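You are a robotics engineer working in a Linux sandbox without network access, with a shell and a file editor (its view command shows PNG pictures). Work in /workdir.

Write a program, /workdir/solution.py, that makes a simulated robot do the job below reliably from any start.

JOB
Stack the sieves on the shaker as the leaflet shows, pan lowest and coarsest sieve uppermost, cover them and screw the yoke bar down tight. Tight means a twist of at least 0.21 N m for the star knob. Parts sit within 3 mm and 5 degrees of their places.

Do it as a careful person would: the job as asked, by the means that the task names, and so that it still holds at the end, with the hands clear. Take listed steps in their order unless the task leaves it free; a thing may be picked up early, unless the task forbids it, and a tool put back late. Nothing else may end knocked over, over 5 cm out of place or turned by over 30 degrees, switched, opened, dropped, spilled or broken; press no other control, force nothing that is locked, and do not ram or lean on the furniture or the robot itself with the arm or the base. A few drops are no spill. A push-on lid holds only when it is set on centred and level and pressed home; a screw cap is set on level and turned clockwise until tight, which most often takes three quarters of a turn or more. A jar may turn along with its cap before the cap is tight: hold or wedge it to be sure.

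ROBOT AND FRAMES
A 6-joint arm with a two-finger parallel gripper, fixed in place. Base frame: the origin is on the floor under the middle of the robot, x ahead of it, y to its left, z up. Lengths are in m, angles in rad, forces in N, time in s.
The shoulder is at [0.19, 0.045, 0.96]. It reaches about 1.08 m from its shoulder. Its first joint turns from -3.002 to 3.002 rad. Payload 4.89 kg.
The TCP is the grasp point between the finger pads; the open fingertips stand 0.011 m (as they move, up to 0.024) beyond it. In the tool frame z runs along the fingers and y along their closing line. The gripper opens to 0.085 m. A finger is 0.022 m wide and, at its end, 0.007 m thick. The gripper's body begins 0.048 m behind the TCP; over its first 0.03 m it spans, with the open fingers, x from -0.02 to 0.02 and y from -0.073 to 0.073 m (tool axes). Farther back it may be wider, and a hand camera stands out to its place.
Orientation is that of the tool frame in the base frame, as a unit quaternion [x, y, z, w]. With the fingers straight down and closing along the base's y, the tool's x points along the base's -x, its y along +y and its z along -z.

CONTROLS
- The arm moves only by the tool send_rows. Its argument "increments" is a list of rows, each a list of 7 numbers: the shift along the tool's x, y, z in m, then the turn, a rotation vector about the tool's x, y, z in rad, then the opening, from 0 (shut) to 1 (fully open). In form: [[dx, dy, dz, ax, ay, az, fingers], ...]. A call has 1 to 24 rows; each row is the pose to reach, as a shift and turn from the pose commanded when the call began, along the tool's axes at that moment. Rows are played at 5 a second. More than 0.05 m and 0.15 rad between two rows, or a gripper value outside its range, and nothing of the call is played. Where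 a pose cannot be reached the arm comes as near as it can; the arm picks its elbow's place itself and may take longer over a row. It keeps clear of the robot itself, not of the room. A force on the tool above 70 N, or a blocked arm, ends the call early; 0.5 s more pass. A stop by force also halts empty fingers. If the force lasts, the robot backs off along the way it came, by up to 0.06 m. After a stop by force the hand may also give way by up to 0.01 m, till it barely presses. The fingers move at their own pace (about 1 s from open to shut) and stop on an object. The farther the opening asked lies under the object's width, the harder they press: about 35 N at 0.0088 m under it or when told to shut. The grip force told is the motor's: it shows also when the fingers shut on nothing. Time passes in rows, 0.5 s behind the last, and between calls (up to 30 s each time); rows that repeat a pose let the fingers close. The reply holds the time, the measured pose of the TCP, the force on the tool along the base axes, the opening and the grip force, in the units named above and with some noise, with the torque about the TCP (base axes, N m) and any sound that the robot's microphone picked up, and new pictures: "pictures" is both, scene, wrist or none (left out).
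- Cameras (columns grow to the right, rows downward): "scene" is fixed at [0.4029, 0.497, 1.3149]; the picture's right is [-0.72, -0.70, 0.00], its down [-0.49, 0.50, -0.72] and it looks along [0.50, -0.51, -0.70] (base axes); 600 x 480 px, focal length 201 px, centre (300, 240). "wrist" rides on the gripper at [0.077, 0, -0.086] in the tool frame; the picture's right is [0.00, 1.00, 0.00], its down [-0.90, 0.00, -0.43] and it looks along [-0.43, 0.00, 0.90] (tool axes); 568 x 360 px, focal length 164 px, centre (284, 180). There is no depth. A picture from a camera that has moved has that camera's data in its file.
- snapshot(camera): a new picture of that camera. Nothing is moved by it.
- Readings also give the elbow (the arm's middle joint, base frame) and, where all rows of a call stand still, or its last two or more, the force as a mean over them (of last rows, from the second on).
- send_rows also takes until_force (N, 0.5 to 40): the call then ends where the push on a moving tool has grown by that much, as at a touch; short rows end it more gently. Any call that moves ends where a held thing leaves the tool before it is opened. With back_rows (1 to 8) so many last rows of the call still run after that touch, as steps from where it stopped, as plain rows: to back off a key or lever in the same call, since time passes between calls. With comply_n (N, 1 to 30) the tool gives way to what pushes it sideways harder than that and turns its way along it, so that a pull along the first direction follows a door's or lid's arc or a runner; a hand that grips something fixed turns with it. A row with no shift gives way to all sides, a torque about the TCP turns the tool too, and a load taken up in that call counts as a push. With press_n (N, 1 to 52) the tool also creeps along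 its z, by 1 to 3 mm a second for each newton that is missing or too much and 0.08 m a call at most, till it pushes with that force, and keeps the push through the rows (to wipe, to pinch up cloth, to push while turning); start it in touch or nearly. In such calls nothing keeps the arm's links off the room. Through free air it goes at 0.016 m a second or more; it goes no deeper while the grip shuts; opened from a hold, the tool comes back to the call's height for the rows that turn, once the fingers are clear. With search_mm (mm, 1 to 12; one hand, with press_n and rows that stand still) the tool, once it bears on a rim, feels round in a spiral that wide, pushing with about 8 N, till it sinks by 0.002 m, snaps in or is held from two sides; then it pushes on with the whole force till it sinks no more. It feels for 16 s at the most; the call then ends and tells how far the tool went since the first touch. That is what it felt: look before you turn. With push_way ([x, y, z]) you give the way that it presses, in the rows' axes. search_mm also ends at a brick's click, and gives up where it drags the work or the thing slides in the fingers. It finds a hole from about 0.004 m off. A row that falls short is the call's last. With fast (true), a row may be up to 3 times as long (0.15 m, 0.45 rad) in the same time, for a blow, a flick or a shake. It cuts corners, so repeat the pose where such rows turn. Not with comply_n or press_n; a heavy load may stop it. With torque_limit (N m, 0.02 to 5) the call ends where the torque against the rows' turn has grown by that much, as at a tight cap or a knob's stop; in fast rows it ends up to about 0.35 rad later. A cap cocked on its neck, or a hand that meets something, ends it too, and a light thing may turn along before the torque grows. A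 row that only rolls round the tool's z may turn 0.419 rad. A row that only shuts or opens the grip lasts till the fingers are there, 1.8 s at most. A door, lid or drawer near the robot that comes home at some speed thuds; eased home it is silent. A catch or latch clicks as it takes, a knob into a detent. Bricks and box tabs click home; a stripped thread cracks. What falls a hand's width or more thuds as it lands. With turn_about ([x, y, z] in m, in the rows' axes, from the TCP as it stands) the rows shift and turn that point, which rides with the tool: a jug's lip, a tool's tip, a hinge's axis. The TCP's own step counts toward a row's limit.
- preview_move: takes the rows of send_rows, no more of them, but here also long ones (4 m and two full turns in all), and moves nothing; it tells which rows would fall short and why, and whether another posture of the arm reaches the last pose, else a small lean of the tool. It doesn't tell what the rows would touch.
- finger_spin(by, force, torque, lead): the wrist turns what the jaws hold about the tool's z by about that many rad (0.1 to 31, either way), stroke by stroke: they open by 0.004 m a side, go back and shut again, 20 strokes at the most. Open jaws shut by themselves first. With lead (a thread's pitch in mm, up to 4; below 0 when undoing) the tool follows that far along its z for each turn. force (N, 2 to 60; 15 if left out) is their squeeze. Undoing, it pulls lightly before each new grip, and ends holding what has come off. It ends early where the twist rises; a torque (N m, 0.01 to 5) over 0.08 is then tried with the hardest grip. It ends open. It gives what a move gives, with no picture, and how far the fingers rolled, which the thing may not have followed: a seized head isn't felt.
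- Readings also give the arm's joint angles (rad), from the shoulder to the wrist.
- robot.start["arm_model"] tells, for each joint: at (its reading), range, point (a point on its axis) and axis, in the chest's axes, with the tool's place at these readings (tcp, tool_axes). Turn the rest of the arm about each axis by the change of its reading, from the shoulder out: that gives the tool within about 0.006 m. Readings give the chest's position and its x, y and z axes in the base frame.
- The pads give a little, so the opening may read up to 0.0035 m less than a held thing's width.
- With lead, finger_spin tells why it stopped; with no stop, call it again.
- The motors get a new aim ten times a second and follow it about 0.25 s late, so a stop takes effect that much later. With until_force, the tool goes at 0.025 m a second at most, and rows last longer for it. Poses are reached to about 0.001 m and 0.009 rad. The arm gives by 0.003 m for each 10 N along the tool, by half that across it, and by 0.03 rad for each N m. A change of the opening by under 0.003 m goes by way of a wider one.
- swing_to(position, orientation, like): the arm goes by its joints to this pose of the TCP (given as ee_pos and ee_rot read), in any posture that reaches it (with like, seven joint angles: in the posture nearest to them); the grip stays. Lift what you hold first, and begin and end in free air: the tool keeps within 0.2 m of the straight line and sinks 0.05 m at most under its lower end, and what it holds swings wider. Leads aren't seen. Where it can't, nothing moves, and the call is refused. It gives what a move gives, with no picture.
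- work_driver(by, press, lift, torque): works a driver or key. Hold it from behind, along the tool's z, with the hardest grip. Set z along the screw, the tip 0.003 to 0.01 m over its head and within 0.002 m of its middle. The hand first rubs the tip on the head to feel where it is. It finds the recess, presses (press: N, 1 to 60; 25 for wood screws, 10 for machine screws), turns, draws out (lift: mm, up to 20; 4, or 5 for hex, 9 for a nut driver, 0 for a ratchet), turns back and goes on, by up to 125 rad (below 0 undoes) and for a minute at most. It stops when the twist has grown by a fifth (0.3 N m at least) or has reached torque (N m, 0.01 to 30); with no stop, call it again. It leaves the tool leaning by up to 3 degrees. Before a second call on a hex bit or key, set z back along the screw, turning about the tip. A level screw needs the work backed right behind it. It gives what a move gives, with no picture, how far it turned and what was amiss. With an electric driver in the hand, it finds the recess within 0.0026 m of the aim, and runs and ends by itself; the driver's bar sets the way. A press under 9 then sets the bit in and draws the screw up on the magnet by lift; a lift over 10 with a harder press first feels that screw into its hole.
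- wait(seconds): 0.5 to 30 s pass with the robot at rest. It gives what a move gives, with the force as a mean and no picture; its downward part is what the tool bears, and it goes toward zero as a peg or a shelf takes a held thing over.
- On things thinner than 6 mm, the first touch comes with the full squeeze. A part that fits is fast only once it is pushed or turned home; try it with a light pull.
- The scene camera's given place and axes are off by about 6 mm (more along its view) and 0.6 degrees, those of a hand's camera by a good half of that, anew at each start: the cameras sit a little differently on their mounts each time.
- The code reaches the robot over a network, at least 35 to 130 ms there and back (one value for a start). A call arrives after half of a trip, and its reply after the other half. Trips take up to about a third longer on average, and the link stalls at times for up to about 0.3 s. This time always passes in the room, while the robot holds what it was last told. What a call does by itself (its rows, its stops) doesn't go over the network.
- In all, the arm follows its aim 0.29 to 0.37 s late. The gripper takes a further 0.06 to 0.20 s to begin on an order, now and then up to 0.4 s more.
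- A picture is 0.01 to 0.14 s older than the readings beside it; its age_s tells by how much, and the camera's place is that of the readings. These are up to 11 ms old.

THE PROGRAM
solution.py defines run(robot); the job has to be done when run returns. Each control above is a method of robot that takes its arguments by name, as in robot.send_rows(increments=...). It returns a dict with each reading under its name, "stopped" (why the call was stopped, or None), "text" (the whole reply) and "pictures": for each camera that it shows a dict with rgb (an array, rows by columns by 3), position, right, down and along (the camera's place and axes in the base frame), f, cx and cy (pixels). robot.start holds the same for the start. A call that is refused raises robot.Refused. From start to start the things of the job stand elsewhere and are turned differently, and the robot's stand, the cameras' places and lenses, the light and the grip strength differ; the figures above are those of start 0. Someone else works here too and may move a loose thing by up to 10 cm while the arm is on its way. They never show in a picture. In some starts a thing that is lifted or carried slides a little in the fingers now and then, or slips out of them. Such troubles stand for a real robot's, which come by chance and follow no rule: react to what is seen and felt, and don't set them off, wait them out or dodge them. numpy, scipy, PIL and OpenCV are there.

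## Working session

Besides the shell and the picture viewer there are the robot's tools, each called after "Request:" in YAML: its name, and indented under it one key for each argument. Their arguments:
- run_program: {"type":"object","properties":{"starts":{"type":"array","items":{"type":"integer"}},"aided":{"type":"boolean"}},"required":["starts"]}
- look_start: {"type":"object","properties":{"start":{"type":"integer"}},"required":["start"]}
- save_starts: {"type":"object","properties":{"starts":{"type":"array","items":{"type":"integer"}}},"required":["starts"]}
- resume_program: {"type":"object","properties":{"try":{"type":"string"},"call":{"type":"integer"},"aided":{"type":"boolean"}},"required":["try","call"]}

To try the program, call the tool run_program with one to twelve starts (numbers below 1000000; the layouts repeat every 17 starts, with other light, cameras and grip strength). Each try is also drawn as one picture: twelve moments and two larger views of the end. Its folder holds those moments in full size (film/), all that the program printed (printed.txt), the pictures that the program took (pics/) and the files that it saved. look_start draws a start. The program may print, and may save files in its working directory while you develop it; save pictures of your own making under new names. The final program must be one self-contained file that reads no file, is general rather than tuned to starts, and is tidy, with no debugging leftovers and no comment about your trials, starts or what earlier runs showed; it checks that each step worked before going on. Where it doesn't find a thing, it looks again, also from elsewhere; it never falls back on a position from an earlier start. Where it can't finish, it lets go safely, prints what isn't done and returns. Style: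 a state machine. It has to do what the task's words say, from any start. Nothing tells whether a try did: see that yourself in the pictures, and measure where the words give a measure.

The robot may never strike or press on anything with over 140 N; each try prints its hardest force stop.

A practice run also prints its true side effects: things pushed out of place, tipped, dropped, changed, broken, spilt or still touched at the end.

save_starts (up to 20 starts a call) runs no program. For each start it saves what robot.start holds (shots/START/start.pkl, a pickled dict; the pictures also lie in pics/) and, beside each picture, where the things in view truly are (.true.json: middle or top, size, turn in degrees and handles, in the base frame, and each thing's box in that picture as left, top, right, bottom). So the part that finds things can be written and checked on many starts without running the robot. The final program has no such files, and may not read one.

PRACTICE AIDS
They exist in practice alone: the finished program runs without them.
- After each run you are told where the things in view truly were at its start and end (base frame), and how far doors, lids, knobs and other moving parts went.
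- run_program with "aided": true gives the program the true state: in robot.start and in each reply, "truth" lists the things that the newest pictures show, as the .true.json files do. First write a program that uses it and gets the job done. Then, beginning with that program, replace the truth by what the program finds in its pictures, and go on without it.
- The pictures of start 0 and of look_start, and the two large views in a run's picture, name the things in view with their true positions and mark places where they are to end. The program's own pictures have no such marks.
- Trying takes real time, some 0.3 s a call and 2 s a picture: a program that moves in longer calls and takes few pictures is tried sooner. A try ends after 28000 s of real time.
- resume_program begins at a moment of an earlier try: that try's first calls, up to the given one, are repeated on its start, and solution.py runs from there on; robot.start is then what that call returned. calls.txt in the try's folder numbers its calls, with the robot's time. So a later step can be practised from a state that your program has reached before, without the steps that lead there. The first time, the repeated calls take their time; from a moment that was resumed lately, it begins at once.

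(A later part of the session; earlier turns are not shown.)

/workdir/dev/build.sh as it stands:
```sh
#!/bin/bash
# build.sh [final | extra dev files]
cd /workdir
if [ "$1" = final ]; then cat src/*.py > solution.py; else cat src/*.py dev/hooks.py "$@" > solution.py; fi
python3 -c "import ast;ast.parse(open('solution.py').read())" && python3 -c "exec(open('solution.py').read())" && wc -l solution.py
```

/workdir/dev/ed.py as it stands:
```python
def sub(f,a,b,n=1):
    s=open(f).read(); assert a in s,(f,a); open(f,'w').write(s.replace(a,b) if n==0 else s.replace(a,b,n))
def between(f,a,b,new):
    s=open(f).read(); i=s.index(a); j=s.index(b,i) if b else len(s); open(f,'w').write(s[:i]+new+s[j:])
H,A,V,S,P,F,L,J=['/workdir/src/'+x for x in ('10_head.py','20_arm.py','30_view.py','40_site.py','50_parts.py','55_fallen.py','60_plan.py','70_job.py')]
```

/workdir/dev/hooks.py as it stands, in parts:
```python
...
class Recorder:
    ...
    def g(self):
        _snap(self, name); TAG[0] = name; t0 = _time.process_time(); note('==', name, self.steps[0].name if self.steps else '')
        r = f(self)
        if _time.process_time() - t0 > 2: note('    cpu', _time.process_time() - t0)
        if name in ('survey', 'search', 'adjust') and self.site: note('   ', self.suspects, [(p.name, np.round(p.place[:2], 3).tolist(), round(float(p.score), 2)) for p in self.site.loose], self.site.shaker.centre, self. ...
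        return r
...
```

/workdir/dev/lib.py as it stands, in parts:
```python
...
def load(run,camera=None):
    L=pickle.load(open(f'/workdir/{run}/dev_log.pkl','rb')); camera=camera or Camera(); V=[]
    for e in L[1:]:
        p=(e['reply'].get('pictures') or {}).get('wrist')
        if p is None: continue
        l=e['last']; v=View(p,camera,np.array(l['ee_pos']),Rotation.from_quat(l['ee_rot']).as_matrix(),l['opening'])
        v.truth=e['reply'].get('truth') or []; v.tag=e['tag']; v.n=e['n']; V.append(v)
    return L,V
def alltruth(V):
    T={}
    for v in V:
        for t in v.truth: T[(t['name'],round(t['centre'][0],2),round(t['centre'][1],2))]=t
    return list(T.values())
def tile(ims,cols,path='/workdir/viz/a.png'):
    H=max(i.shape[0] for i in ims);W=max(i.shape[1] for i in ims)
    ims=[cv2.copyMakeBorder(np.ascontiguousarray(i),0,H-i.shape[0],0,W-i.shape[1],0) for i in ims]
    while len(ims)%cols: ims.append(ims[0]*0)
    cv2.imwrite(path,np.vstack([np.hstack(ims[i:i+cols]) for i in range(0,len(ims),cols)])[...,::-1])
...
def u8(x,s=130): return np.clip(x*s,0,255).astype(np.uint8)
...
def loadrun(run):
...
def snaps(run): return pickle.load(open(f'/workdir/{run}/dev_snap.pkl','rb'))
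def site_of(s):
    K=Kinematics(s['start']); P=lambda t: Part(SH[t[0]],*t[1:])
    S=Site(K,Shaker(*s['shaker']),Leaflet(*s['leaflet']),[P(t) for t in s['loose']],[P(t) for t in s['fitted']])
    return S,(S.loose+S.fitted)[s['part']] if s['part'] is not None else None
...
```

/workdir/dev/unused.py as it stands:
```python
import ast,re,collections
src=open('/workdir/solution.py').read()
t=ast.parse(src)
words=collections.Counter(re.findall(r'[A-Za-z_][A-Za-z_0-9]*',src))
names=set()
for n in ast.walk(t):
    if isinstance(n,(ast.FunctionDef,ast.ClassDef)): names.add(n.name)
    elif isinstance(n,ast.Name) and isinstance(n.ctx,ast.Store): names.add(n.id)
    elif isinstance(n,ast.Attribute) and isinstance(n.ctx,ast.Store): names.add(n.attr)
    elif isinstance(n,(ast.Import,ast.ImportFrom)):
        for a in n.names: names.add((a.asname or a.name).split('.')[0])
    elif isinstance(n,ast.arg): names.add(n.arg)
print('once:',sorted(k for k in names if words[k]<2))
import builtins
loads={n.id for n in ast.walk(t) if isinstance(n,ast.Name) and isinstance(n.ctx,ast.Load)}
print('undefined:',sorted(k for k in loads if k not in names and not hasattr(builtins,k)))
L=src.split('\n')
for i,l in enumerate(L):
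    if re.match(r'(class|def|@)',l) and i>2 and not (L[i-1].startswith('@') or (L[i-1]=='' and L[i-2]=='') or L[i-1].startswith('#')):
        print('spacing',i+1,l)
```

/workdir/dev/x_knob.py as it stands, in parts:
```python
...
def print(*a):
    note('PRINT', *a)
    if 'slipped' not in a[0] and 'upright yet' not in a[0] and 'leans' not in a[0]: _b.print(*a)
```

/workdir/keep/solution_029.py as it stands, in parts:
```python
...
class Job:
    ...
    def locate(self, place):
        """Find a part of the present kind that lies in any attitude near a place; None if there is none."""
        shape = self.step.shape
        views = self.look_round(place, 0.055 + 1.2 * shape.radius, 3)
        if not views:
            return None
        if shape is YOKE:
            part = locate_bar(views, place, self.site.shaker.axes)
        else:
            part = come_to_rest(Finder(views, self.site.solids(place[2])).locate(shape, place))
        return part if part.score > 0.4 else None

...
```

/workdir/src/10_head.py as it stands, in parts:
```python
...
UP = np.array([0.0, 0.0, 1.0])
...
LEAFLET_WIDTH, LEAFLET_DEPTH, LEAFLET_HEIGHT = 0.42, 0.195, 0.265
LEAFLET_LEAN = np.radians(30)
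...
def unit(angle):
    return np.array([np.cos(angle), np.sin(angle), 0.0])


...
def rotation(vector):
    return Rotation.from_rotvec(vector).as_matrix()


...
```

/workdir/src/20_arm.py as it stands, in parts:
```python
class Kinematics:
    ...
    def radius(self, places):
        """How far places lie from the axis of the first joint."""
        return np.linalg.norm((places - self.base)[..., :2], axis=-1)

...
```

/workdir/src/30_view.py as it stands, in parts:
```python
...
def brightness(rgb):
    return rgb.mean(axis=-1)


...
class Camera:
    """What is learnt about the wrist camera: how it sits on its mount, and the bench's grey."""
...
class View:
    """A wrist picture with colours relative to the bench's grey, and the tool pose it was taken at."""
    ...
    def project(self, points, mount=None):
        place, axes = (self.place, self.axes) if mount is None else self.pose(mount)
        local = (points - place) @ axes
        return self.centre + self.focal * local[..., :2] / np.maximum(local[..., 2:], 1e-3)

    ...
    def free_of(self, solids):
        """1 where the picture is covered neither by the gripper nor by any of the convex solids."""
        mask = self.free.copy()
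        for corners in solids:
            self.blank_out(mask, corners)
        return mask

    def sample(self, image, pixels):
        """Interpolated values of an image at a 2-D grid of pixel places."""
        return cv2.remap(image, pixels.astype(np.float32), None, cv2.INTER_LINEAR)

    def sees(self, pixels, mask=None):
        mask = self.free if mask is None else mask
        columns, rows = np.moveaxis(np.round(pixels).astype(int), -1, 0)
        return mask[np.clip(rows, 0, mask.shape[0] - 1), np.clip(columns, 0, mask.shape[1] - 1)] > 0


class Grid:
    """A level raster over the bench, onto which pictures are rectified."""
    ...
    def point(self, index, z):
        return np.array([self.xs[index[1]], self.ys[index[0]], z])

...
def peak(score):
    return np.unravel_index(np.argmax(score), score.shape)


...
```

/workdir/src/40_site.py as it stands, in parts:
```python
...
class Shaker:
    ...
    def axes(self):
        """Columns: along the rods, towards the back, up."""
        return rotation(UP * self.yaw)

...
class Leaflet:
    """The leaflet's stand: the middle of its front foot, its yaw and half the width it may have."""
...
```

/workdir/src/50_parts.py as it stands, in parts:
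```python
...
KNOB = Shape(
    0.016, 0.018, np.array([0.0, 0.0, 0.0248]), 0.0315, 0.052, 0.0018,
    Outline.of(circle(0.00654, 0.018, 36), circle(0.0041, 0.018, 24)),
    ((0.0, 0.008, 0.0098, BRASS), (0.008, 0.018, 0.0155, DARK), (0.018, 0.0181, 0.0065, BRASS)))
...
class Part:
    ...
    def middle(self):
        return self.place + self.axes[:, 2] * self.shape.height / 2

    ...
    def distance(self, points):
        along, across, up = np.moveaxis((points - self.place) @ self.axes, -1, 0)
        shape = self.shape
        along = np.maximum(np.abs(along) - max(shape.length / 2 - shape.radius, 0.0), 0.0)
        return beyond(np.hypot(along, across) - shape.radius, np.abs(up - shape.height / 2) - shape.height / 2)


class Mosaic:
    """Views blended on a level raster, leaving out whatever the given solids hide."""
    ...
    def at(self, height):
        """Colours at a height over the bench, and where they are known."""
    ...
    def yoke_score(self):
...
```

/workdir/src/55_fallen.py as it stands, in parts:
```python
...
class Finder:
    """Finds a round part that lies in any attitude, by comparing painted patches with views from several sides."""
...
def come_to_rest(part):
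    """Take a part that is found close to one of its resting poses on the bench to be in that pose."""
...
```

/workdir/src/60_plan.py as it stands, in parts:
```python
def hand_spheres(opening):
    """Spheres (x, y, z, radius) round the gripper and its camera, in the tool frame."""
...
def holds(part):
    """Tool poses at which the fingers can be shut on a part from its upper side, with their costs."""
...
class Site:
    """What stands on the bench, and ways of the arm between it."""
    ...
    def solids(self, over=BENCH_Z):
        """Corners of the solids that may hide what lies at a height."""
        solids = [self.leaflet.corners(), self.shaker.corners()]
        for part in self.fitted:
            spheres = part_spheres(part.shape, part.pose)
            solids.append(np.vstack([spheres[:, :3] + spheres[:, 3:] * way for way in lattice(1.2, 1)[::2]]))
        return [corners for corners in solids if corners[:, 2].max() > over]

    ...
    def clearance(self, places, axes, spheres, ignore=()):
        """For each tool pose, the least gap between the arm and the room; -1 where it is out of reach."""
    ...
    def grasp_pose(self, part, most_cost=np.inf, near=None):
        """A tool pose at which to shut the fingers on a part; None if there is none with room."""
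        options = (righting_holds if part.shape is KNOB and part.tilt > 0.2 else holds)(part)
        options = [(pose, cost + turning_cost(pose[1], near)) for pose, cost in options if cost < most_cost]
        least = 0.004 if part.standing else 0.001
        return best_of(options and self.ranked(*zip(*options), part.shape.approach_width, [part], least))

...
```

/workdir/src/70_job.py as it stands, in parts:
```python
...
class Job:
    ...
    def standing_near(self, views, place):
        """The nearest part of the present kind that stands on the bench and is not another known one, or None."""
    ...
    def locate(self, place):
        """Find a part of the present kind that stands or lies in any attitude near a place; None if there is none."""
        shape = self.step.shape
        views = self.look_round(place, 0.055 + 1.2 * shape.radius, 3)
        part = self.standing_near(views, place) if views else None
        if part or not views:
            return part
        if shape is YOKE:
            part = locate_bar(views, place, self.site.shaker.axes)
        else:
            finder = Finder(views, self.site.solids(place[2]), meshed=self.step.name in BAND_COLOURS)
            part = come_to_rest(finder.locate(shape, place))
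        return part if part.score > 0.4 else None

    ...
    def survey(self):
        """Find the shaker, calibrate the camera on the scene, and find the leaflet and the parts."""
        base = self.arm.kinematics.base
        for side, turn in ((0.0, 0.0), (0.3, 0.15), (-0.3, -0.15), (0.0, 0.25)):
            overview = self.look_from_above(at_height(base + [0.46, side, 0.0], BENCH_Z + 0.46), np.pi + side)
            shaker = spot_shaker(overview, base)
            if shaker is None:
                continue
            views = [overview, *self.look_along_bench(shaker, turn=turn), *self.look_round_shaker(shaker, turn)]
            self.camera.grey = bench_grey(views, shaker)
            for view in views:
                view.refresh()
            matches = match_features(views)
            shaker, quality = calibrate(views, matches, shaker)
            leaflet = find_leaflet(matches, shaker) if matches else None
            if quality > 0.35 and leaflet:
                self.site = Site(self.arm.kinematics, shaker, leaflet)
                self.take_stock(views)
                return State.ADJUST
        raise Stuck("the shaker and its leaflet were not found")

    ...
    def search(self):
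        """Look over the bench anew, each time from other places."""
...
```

```bash
cd /workdir && cat > dev/t13.py <<'EOF'
exec(open('/workdir/dev/lib.py').read())
L,V,sh,lf=loadrun('runs/033_start64'); del L; SN=snaps('runs/033_start64'); ims=[]
site=site_of([s for s in SN if s['n']==170][-1])[0]
for a,b in ((169,170),(170,192),(192,214),(214,236),(258,280)):
    S=[v for v in V if a<v.n<=b]; g=Grid(np.array([.895,.104,0]),.12,.002); M=Mosaic(S,g,site.solids()); rgb,k=M.at(.016); sc,y=M.yoke_score(); print(a,sc.max(),g.point(peak(sc),0),np.degrees(y[peak(sc)]))
    ims.append(cv2.resize(u8(rgb),(360,360),interpolation=cv2.INTER_NEAREST))
for v in [v for v in V if 169<v.n<=192]:
    c=v.project(np.array([.895,.104,.75])).round().astype(int); m=v.free_of(site.solids()); im=v.raw.copy(); im[m==0,0]=200
    if 0<c[0]<568 and 0<c[1]<360:
        x,y=np.clip(c-60,0,[448,240]); ims.append(cv2.resize(im[y:y+120,x:x+120],(360,360),interpolation=cv2.INTER_CUBIC))
tile(ims,5,'/tmp/a.png')
for s in SN:
    if s['state']=='approach' and s['n'] in (214,280):
        S,p=site_of(s); print(s['n'],p.place,np.degrees(np.arctan2(p.axes[1,0],p.axes[0,0])),S.kinematics.radius(p.place),S.distance(p.place,[p]),S.grasp_pose(p) is not None)
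        o=list(holds(p)); print([ (round(c,1),round(float(S.clearance(q[0][None],q[1][None],hand_spheres(.048),[p])[0]),3)) for q,c in o if S.clearance(q[0][None],q[1][None],hand_spheres(.048),[p])[0]>-.005])
del V
L,V,sh,lf=loadrun('runs/033_start63'); SN=snaps('runs/033_start63'); site=site_of([s for s in SN if s['n']==387][0])[0]; site.loose=[]
S=[v for v in V if 377<v.n<=387]; p=come_to_rest(Finder(S,site.solids()).locate(KNOB,np.array([.639,.015,.749]))); print(p.middle,p.axes[:,2],p.score,(p.middle-sh.centre)@sh.axes,p.axes[:,2]@sh.axes,site.grasp_pose(p))
EOF
python3 dev/t13.py
```

```text
169 0.15805472 [0.887 0.136 0.   ] 0.0
170 0.26759666 [0.877 0.116 0.   ] 145.49998
192 0.6276812 [0.893 0.106 0.   ] 147.0
214 0.21152142 [ 0.873 -0.004  0.   ] 0.0
258 0.69890374 [0.895 0.104 0.   ] 147.0
214 [0.8927 0.1059 0.74  ] 147.00000067555308 0.839298925742584 0.02270477881960581 False
[(np.float64(1.7), -0.003), (np.float64(2.0), -0.005), (np.float64(2.0), -0.001), (np.float64(2.3), 0.001), (np.float64(1.8), 0.001), (np.float64(2.2), 0.001), (np.float64(2.5), 0.002), (np.float64(1.8), 0.001), (np.float64(2.2), 0.001), (np.float64(2.5), 0.002), (np.float64(1.7), -0.003), (np.float64(2.0), -0.001), (np.float64(2.0), -0.005), (np.float64(2.3), 0.001)]
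280 [0.8947 0.1039 0.74  ] 147.00000067555308 0.841033553806419 0.025494696646529647 True
[(np.float64(2.1), -0.003), (np.float64(1.7), -0.0), (np.float64(2.0), -0.002), (np.float64(2.0), 0.002), (np.float64(2.3), 0.004), (np.float64(1.8), 0.004), (np.float64(2.2), 0.004), (np.float64(2.5), 0.005), (np.float64(1.8), 0.004), (np.float64(2.2), 0.004), (np.float64(2.5), 0.005), (np.float64(1.7), -0.0), (np.float64(2.0), 0.002), (np.float64(2.0), -0.002), (np.float64(2.3), 0.004), (np.float64(2.1), -0.003)]
[0.6408 0.0168 0.7555] [-0.5779 -0.8161  0.    ] 0.3199160356651817 [ 0.0416 -0.0829  0.7555] [ 0.167 -0.986  0.   ] (array([0.6294, 0.0007, 0.7646]), array([[ 0.289 ,  0.8161,  0.5005],
       [ 0.408 , -0.5779,  0.7067],
       [ 0.866 , -0.    , -0.5   ]]))
```

View /tmp/a.png

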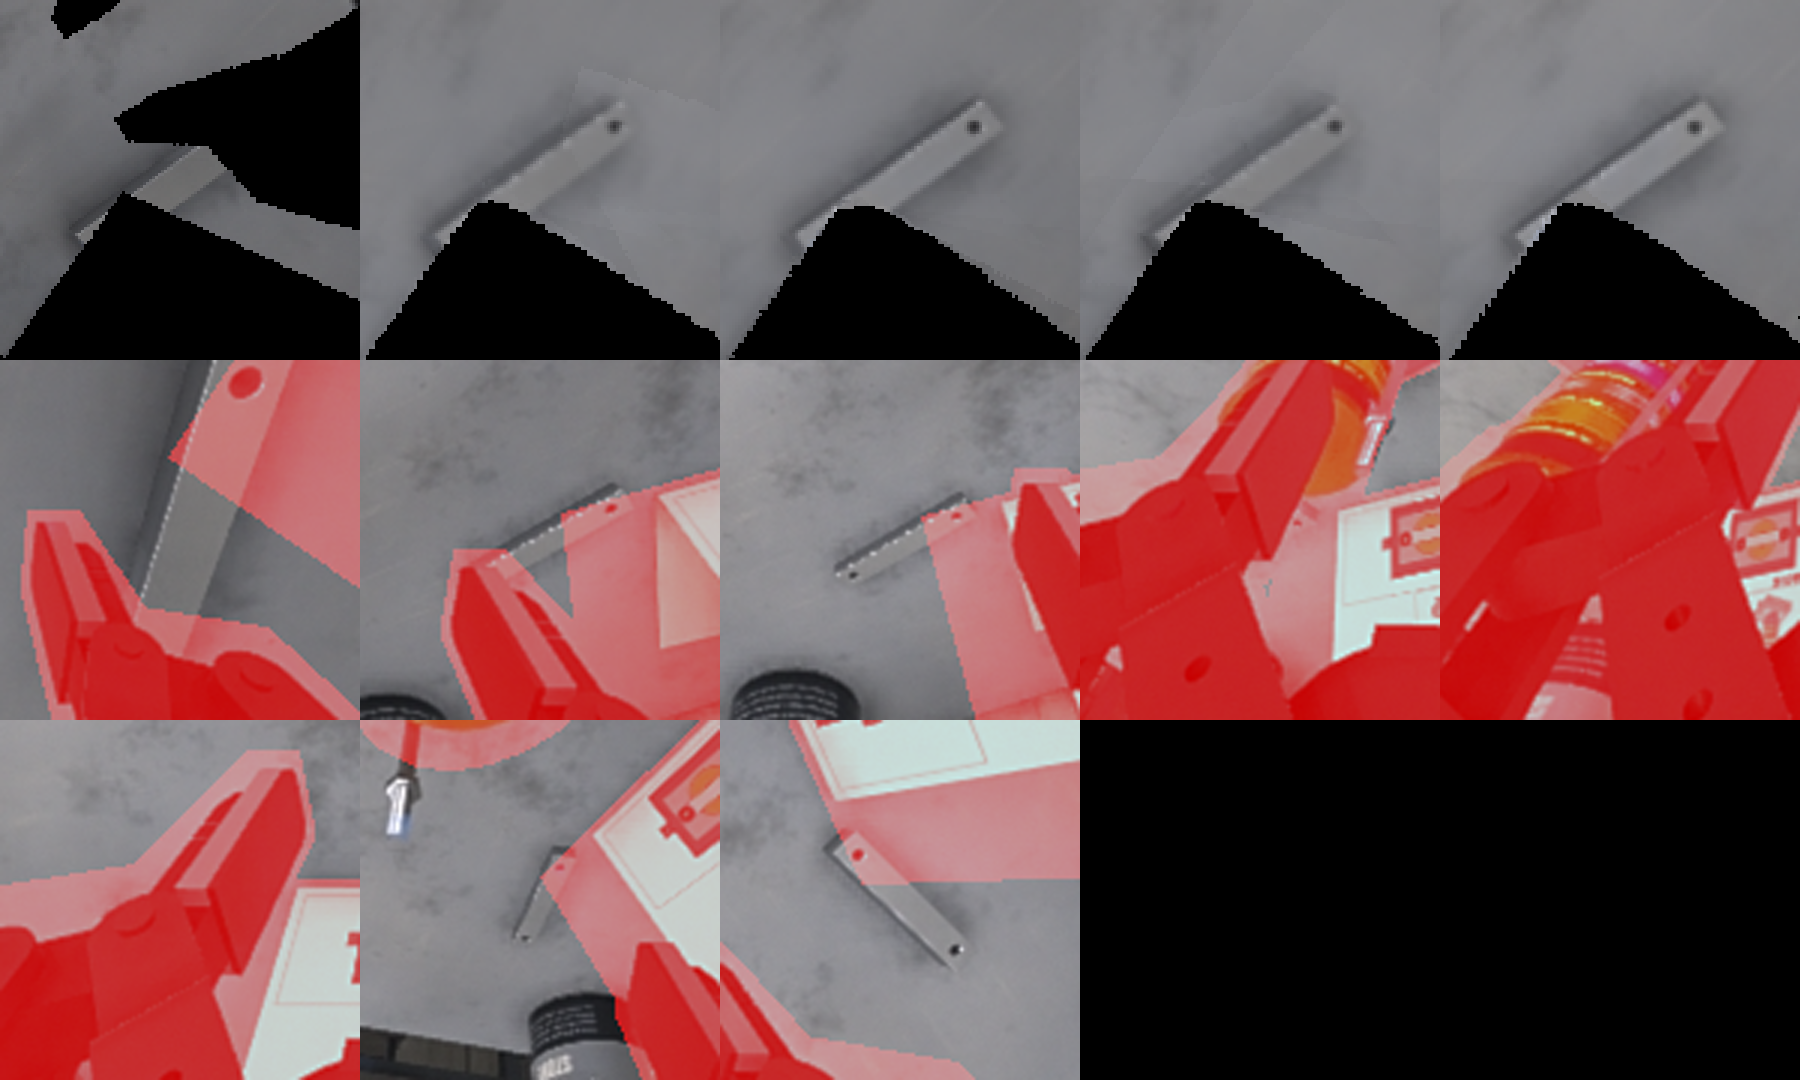

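```bash
cd /workdir && sed -n '/^class Leaflet/,/^def spot_shaker/p' src/40_site.py | head -50; sed -n '/^def find_leaflet/,$p' src/40_site.py; cat > dev/t14.py <<'EOF'
exec(open('/workdir/dev/lib.py').read())
import re
T={}
for f in glob.glob('/workdir/shots/*/pics/*.true.json')+glob.glob('/workdir/shots/*/*.true.json'):
    st=int(f.split('/')[3]); j=json.load(open(f)); j=j if isinstance(j,list) else j.get('things',j)
    for t in j:
        if t['name']=='leaflet': T[st%17]=t
print(len(T),list(T.values())[0])
for run in [r for p in ('027','031','032','033') for r in sorted(glob.glob(f'/workdir/runs/{p}_*'))]:
    st=int(run.split('start')[1]); t=T.get(st%17); lf=Leaflet(*snaps(run[9:])[0]['leaflet'])
    if t is None: continue
    a=unit(lf.yaw); d=lf.foot-t['centre']; print(run[14:],'along %.3f depth %.3f hw %.3f'%(d@a,d@np.cross(UP,a),lf.half_width))
EOF
python3 dev/t14.py
```

```text
class Leaflet:
    """The leaflet's stand: the middle of its front foot, its yaw and half the width it may have."""
    foot: np.ndarray
    yaw: float
    half_width: float

    def corners(self):
        slope = [0.0, LEAFLET_HEIGHT * np.tan(LEAFLET_LEAN), LEAFLET_HEIGHT]
        section = np.array([[0.0, 0.0, 0.0], slope, [0.0, LEAFLET_DEPTH, 0.0]])
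        solid = np.vstack([section + [side * self.half_width, 0.0, 0.0] for side in (1, -1)])
        return self.foot + solid @ rotation(UP * self.yaw).T

    def distance(self, points):
        across, back, up = np.moveaxis((points - self.foot) @ rotation(UP * self.yaw), -1, 0)
        face = up * np.sin(LEAFLET_LEAN) - back * np.cos(LEAFLET_LEAN)
        section = np.maximum.reduce([face, up - LEAFLET_HEIGHT, back - LEAFLET_DEPTH])
        return beyond(section, np.abs(across) - self.half_width)


def find_leaflet(matches, shaker):
    """Fit the leaning sheet behind the shaker to the matched features; None if too few lie on it."""
    points = []
    for pair in matches:
        places, sines = pair.points()
        points.append(places[(np.abs(pair.misfit(pair.first.camera.mount)) < 0.8) & (sines > 0.15)])
    points = np.vstack(points) - at_height(shaker.centre, BENCH_Z)
    points = points[(points[:, 2] > 0.02) & (np.linalg.norm(points, axis=1) < 0.7)]
    best = (14, None, None, None)
    for yaw in shaker.yaw + np.radians(np.arange(-40, 40.1, 0.5)):
        across, back, up = (points @ rotation(UP * yaw)).T
        back = back - up * np.tan(LEAFLET_LEAN)
        on_sheet = np.abs(back - np.arange(0.05, 0.45, 0.002)[:, None]) < 0.003
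        chosen = on_sheet[np.argmax(on_sheet.sum(axis=1))]
        if chosen.sum() > best[0]:
            best = (chosen.sum(), yaw, np.sort(across[chosen]), np.median(back[chosen]))
    _, yaw, across, back = best
    if yaw is None:
        return None
    across = across[np.abs(across - np.median(across)) < 0.9 * LEAFLET_WIDTH]
    left, right = across[1], across[-2]
    foot = at_height(shaker.centre + rotation(UP * yaw) @ [(left + right) / 2, back, 0.0], BENCH_Z)
    return Leaflet(foot, yaw, max(LEAFLET_WIDTH - (right - left) / 2, (right - left) / 2))
def find_leaflet(matches, shaker):
    """Fit the leaning sheet behind the shaker to the matched features; None if too few lie on it."""
    points = []
    for pair in matches:
        places, sines = pair.points()
        points.append(places[(np.abs(pair.misfit(pair.first.camera.mount)) < 0.8) & (sines > 0.15)])
    points = np.vstack(points) - at_height(shaker.centre, BENCH_Z)
    points = points[(points[:, 2] > 0.02) & (np.linalg.norm(points, axis=1) < 0.7)]
    best = (14, None, None, None)
    for yaw in shaker.yaw + np.radians(np.arange(-40, 40.1, 0.5)):
        across, back, up = (points @ rotation(UP * yaw)).T
        back = back - up * np.tan(LEAFLET_LEAN)
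        on_sheet = np.abs(back - np.arange(0.05, 0.45, 0.002)[:, None]) < 0.003
        chosen = on_sheet[np.argmax(on_sheet.sum(axis=1))]
        if chosen.sum() > best[0]:
            best = (chosen.sum(), yaw, np.sort(across[chosen]), np.median(back[chosen]))
    _, yaw, across, back = best
    if yaw is None:
        return None
    across = across[np.abs(across - np.median(across)) < 0.9 * LEAFLET_WIDTH]
    left, right = across[1], across[-2]
    foot = at_height(shaker.centre + rotation(UP * yaw) @ [(left + right) / 2, back, 0.0], BENCH_Z)
    return Leaflet(foot, yaw, max(LEAFLET_WIDTH - (right - left) / 2, (right - left) / 2))Traceback (most recent call last):
  File "/workdir/dev/t14.py", line 8, in <module>
    print(len(T),list(T.values())[0])
                 ~~~~~~~~~~~~~~~~^^^
IndexError: list index out of range
```

```bash
cd /workdir && cat > dev/mk_surveys.py <<'EOF'
exec(open('/workdir/dev/lib.py').read())
os.makedirs('/workdir/dev/sv',exist_ok=True)
for run in [r for p in ('022','027','028','031','032','033') for r in sorted(glob.glob(f'/workdir/runs/{p}_*'))]:
    L=pickle.load(open(f'{run}/dev_log.pkl','rb'))[:24]; sn=snaps(run[9:])[0]
    pickle.dump((sn,[e for e in L[1:] if e['tag']=='survey' and e['reply'].get('pictures')]),open('/workdir/dev/sv/'+run[14:]+'.pkl','wb'))
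EOF
python3 dev/mk_surveys.py; cat >> dev/lib.py <<'EOF'
def survey_of(f):
    sn,L=pickle.load(open(f,'rb')); cam=Camera(); cam.mount=sn['mount']; cam.grey=sn['grey']; S=[]
    for e in L:
        l=e['last']; S.append(View(e['reply']['pictures']['wrist'],cam,np.array(l['ee_pos']),Rotation.from_quat(l['ee_rot']).as_matrix(),l['opening'])); S[-1].truth=e['reply'].get('truth') or []
    return S,site_of(sn)[0]
EOF
cat > dev/t14.py <<'EOF'
exec(open('/workdir/dev/lib.py').read())
def side_edges(views,lf):
    axes=rotation(UP*lf.yaw); slope=axes@[0,np.tan(LEAFLET_LEAN),1.0]
    play=lf.half_width-LEAFLET_WIDTH/2+0.004; shifts=np.arange(-play,play,0.002)
    total=0
    for side in (1,-1):
        pts=lf.foot+np.linspace(0.02,0.24,12)[:,None,None]*slope+(shifts+side*LEAFLET_WIDTH/2)[:,None]*axes[:,0]
        s,w=0,1e-9
        for v in views:
            i,o=(v.project(pts+k*side*0.005*axes[:,0]) for k in (-1,1)); seen=v.sees(i)*v.sees(o)
            s=s+(np.clip((brightness(v.sample(v.rgb,i))-brightness(v.sample(v.rgb,o)))/0.2,-1,1)*seen).sum(0); w=w+seen.sum(0)
        total=total+s/np.maximum(w,20)/2
    return shifts[np.argmax(total)],total.max(),np.max(total[np.abs(shifts-shifts[np.argmax(total)])>.012],initial=0)
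for f in sorted(glob.glob('/workdir/dev/sv/*.pkl')):
    S,site=survey_of(f); lf=site.leaflet; T=[t for t in alltruth(S) if t['name']=='leaflet']
    if not T: continue
    a=unit(lf.yaw); d=lf.foot-T[0]['centre']; sh,q,q2=side_edges(S,lf)
    print(f[16:-4],'along %.3f depth %.3f hw %.3f'%(d@a,d@np.cross(UP,a),lf.half_width),'-> %.3f q %.2f next %.2f'%(d@a+sh,q,q2),T[0]['size'] if f.endswith('44.pkl') else '')
EOF
python3 dev/t14.py
```

```text
022_start0 along -0.013 depth -0.100 hw 0.246 -> 0.001 q 0.95 next 0.12 
022_start1 along -0.019 depth -0.099 hw 0.241 -> 0.002 q 0.95 next 0.14 
022_start12 along -0.008 depth -0.100 hw 0.274 -> -0.000 q 0.87 next 0.32 
022_start15 along -0.028 depth -0.098 hw 0.253 -> 0.001 q 0.93 next 0.13 
022_start17 along -0.004 depth -0.100 hw 0.245 -> -0.002 q 0.94 next 0.10 
022_start19 along -0.009 depth -0.099 hw 0.251 -> 0.002 q 0.93 next 0.09 
022_start2 along -0.023 depth -0.099 hw 0.247 -> -0.000 q 0.94 next 0.15 
022_start20 along -0.001 depth -0.099 hw 0.242 -> -0.001 q 0.92 next 0.11 
022_start21 along -0.008 depth -0.099 hw 0.252 -> 0.002 q 0.95 next 0.19 
022_start22 along -0.029 depth -0.102 hw 0.253 -> 0.000 q 0.91 next 0.19 
022_start23 along -0.013 depth -0.100 hw 0.255 -> -0.002 q 0.94 next 0.05 
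022_start5 along -0.019 depth -0.099 hw 0.252 -> 0.001 q 0.92 next 0.09 
027_start44 along -0.013 depth -0.100 hw 0.255 -> 0.004 q 0.93 next 0.13 [0.42, 0.193, 0.265]
027_start45 along -0.002 depth -0.099 hw 0.267 -> -0.003 q 0.89 next 0.20 
027_start46 along -0.022 depth -0.100 hw 0.247 -> 0.003 q 0.85 next 0.19 
027_start47 along -0.003 depth -0.100 hw 0.276 -> 0.001 q 0.94 next 0.17 
027_start48 along -0.022 depth -0.100 hw 0.245 -> -0.001 q 0.94 next 0.15 
027_start49 along -0.026 depth -0.101 hw 0.257 -> -0.000 q 0.95 next 0.23 
027_start50 along -0.016 depth -0.100 hw 0.261 -> 0.003 q 0.91 next 0.33 
027_start51 along -0.016 depth -0.100 hw 0.244 -> -0.002 q 0.93 next 0.09 
027_start52 along -0.009 depth -0.099 hw 0.232 -> 0.003 q 0.97 next 0.07 
027_start53 along -0.011 depth -0.099 hw 0.236 -> 0.003 q 0.93 next 0.11 
027_start54 along -0.017 depth -0.099 hw 0.241 -> -0.000 q 0.94 next 0.12 
027_start55 along -0.001 depth -0.098 hw 0.242 -> 0.002 q 0.98 next 0.14 
028_start0 along -0.017 depth -0.100 hw 0.242 -> -0.001 q 0.95 next 0.10 
028_start13 along 0.012 depth -0.097 hw 0.282 -> -0.002 q 0.93 next 0.13 
028_start15 along -0.029 depth -0.099 hw 0.261 -> -0.002 q 0.92 next 0.14 
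028_start16 along 0.001 depth -0.100 hw 0.280 -> -0.003 q 0.94 next 0.18 
028_start2 along -0.009 depth -0.100 hw 0.260 -> -0.001 q 0.94 next 0.13 
028_start5 along -0.029 depth -0.100 hw 0.251 -> -0.003 q 0.92 next 0.14 
028_start6 along -0.018 depth -0.100 hw 0.242 -> 0.000 q 0.95 next 0.14 
028_start9 along -0.017 depth -0.098 hw 0.241 -> 0.000 q 0.98 next 0.22 
031_start107 along -0.025 depth -0.099 hw 0.249 -> -0.002 q 0.92 next 0.14 
031_start114 along -0.017 depth -0.100 hw 0.261 -> 0.000 q 0.89 next 0.20 
031_start121 along -0.023 depth -0.098 hw 0.246 -> 0.001 q 0.93 next 0.13 
032_start56 along -0.029 depth -0.099 hw 0.253 -> 0.003 q 0.94 next 0.20 
032_start57 along 0.013 depth -0.099 hw 0.282 -> -0.002 q 0.94 next 0.16 
032_start58 along -0.022 depth -0.099 hw 0.245 -> -0.002 q 0.96 next 0.12 
032_start59 along -0.021 depth -0.099 hw 0.248 -> 0.001 q 0.94 next 0.15 
032_start60 along -0.017 depth -0.098 hw 0.241 -> 0.001 q 0.97 next 0.16 
032_start61 along -0.017 depth -0.099 hw 0.262 -> 0.000 q 0.92 next 0.15 
032_start62 along -0.013 depth -0.099 hw 0.257 -> -0.000 q 0.89 next 0.24 
032_start63 along -0.023 depth -0.100 hw 0.246 -> 0.001 q 0.91 next 0.20 
033_start63 along -0.019 depth -0.100 hw 0.262 -> 0.001 q 0.91 next 0.16 
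033_start64 along 0.010 depth -0.099 hw 0.279 -> -0.003 q 0.92 next 0.15 
033_start65 along -0.022 depth -0.099 hw 0.247 -> -0.003 q 0.93 next 0.09 
033_start66 along -0.033 depth -0.099 hw 0.238 -> -0.002 q 0.93 next 0.07 
033_start67 along -0.015 depth -0.100 hw 0.258 -> 0.002 q 0.91 next 0.14 
033_start68 along -0.015 depth -0.099 hw 0.236 -> -0.001 q 0.93 next 0.05 
```

```bash
cd /workdir && python3 - <<'EOF'
exec(open('/workdir/dev/ed.py').read())
s=open(S).read()
s+='''

def trim_leaflet(views, leaflet):
    """Narrow down where the stand is by the side edges of its bright sheet, if they show clearly."""
    across, back, _ = rotation(UP * leaflet.yaw).T
    play = leaflet.half_width - LEAFLET_WIDTH / 2 + 0.004
    shifts = np.arange(-play, play, 0.002)
    middles = (leaflet.foot + shifts[:, None] * across
               + np.linspace(0.02, 0.24, 12)[:, None, None] * (UP + np.tan(LEAFLET_LEAN) * back))
    clearness = 0.0
    for side in (1, -1):
        steps, counts = 0.0, 0
        for view in views:
            inner, outer = (view.project(middles + side * (LEAFLET_WIDTH / 2 + offset) * across)
                            for offset in (-0.005, 0.005))
            seen = view.sees(inner) & view.sees(outer)
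            step = brightness(view.sample(view.rgb, inner) - view.sample(view.rgb, outer))
            steps, counts = steps + np.sum(np.clip(step / 0.2, -1.0, 1.0) * seen, axis=0), counts + seen.sum(axis=0)
        clearness = clearness + steps / np.maximum(counts, 20) / 2
    if clearness.max() < 0.6:
        return leaflet
    return Leaflet(leaflet.foot + shifts[np.argmax(clearness)] * across, leaflet.yaw, LEAFLET_WIDTH / 2 + 0.015)
'''
open(S,'w').write(s)
sub(J,"Site(self.arm.kinematics, shaker, leaflet)","Site(self.arm.kinematics, shaker, trim_leaflet(views, leaflet))")
sub(J,'''        part = self.standing_near(views, place) if views else None
        if part or not views:
            return part
''','''        if not views:
            return None
        if shape is not KNOB and (part := self.standing_near(views, place)):
            return part
''')
EOF
tail -c 300 src/40_site.py | cat -A | tail -2 | cut -c1-60; head -3 src/50_parts.py | cat -A
cat > dev/t14.py <<'EOF'
exec(open('/workdir/dev/lib.py').read())
E=[]
for f in sorted(glob.glob('/workdir/dev/sv/*.pkl')):
    S,site=survey_of(f); lf=trim_leaflet(S,site.leaflet); T=[t for t in alltruth(S) if t['name']=='leaflet']
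    if T: E.append(((lf.foot-T[0]['centre'])@unit(lf.yaw),lf.half_width))
E=np.array(E); print(len(E),E.min(0),E.max(0))
import re
R=[]
for f in glob.glob('/workdir/runs/0[23]*/dev_log.txt'):
    for l in open(f):
        m=re.search(r'locate from.*score ([-\d.]+) middle.*truth (.*) d=\[(.*)\]',l)
        if m: R.append((float(m[1]),np.linalg.norm(np.array(m[3].split(),float))<.012))
print('true',sorted(s for s,t in R if t)[:25]); print('false',sorted(s for s,t in R if not t)[-25:])
EOF
python3 dev/t14.py
```

```text
        return leaflet$
    return Leaflet(leaflet.foot + shifts[np.argmax(clearness
$
$
@dataclass$
49 [-0.0034  0.225 ] [0.004 0.225]
true [0.487, 0.488, 0.493, 0.509, 0.514, 0.521, 0.525, 0.526, 0.527, 0.535, 0.544, 0.597, 0.598, 0.598, 0.6, 0.606, 0.607, 0.61, 0.61, 0.611, 0.613, 0.614, 0.618, 0.621, 0.623]
false [0.175, 0.178, 0.179, 0.182, 0.207, 0.233, 0.233, 0.239, 0.341, 0.36, 0.36, 0.366, 0.384, 0.395, 0.438, 0.557, 0.56, 0.561, 0.563, 0.567, 0.568, 0.568, 0.568, 0.572, 0.625]
```

```bash
cd /workdir && dev/build.sh final && python3 dev/unused.py; awk 'length>120' solution.py; wc -l solution.py; ls keep runs | tail -40
```

```text
1957 solution.py
once: ['adjust', 'approach', 'carry', 'choose', 'examine', 'finish', 'give_up', 'inspect', 'search', 'seat', 'set_down', 'survey', 'tighten']
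undefined: []
1957 solution.py
029_start101
029_start102
029_start103
029_start104
029_start105
029_start106
029_start107
029_start108
029_start109
029_start110
029_start111
030_start112
030_start113
030_start114
030_start115
030_start116
030_start117
030_start118
030_start119
030_start120
030_start121
030_start122
030_start123
031_start107
031_start114
031_start121
032_start56
032_start57
032_start58
032_start59
032_start60
032_start61
032_start62
032_start63
033_start63
033_start64
033_start65
033_start66
033_start67
033_start68
```

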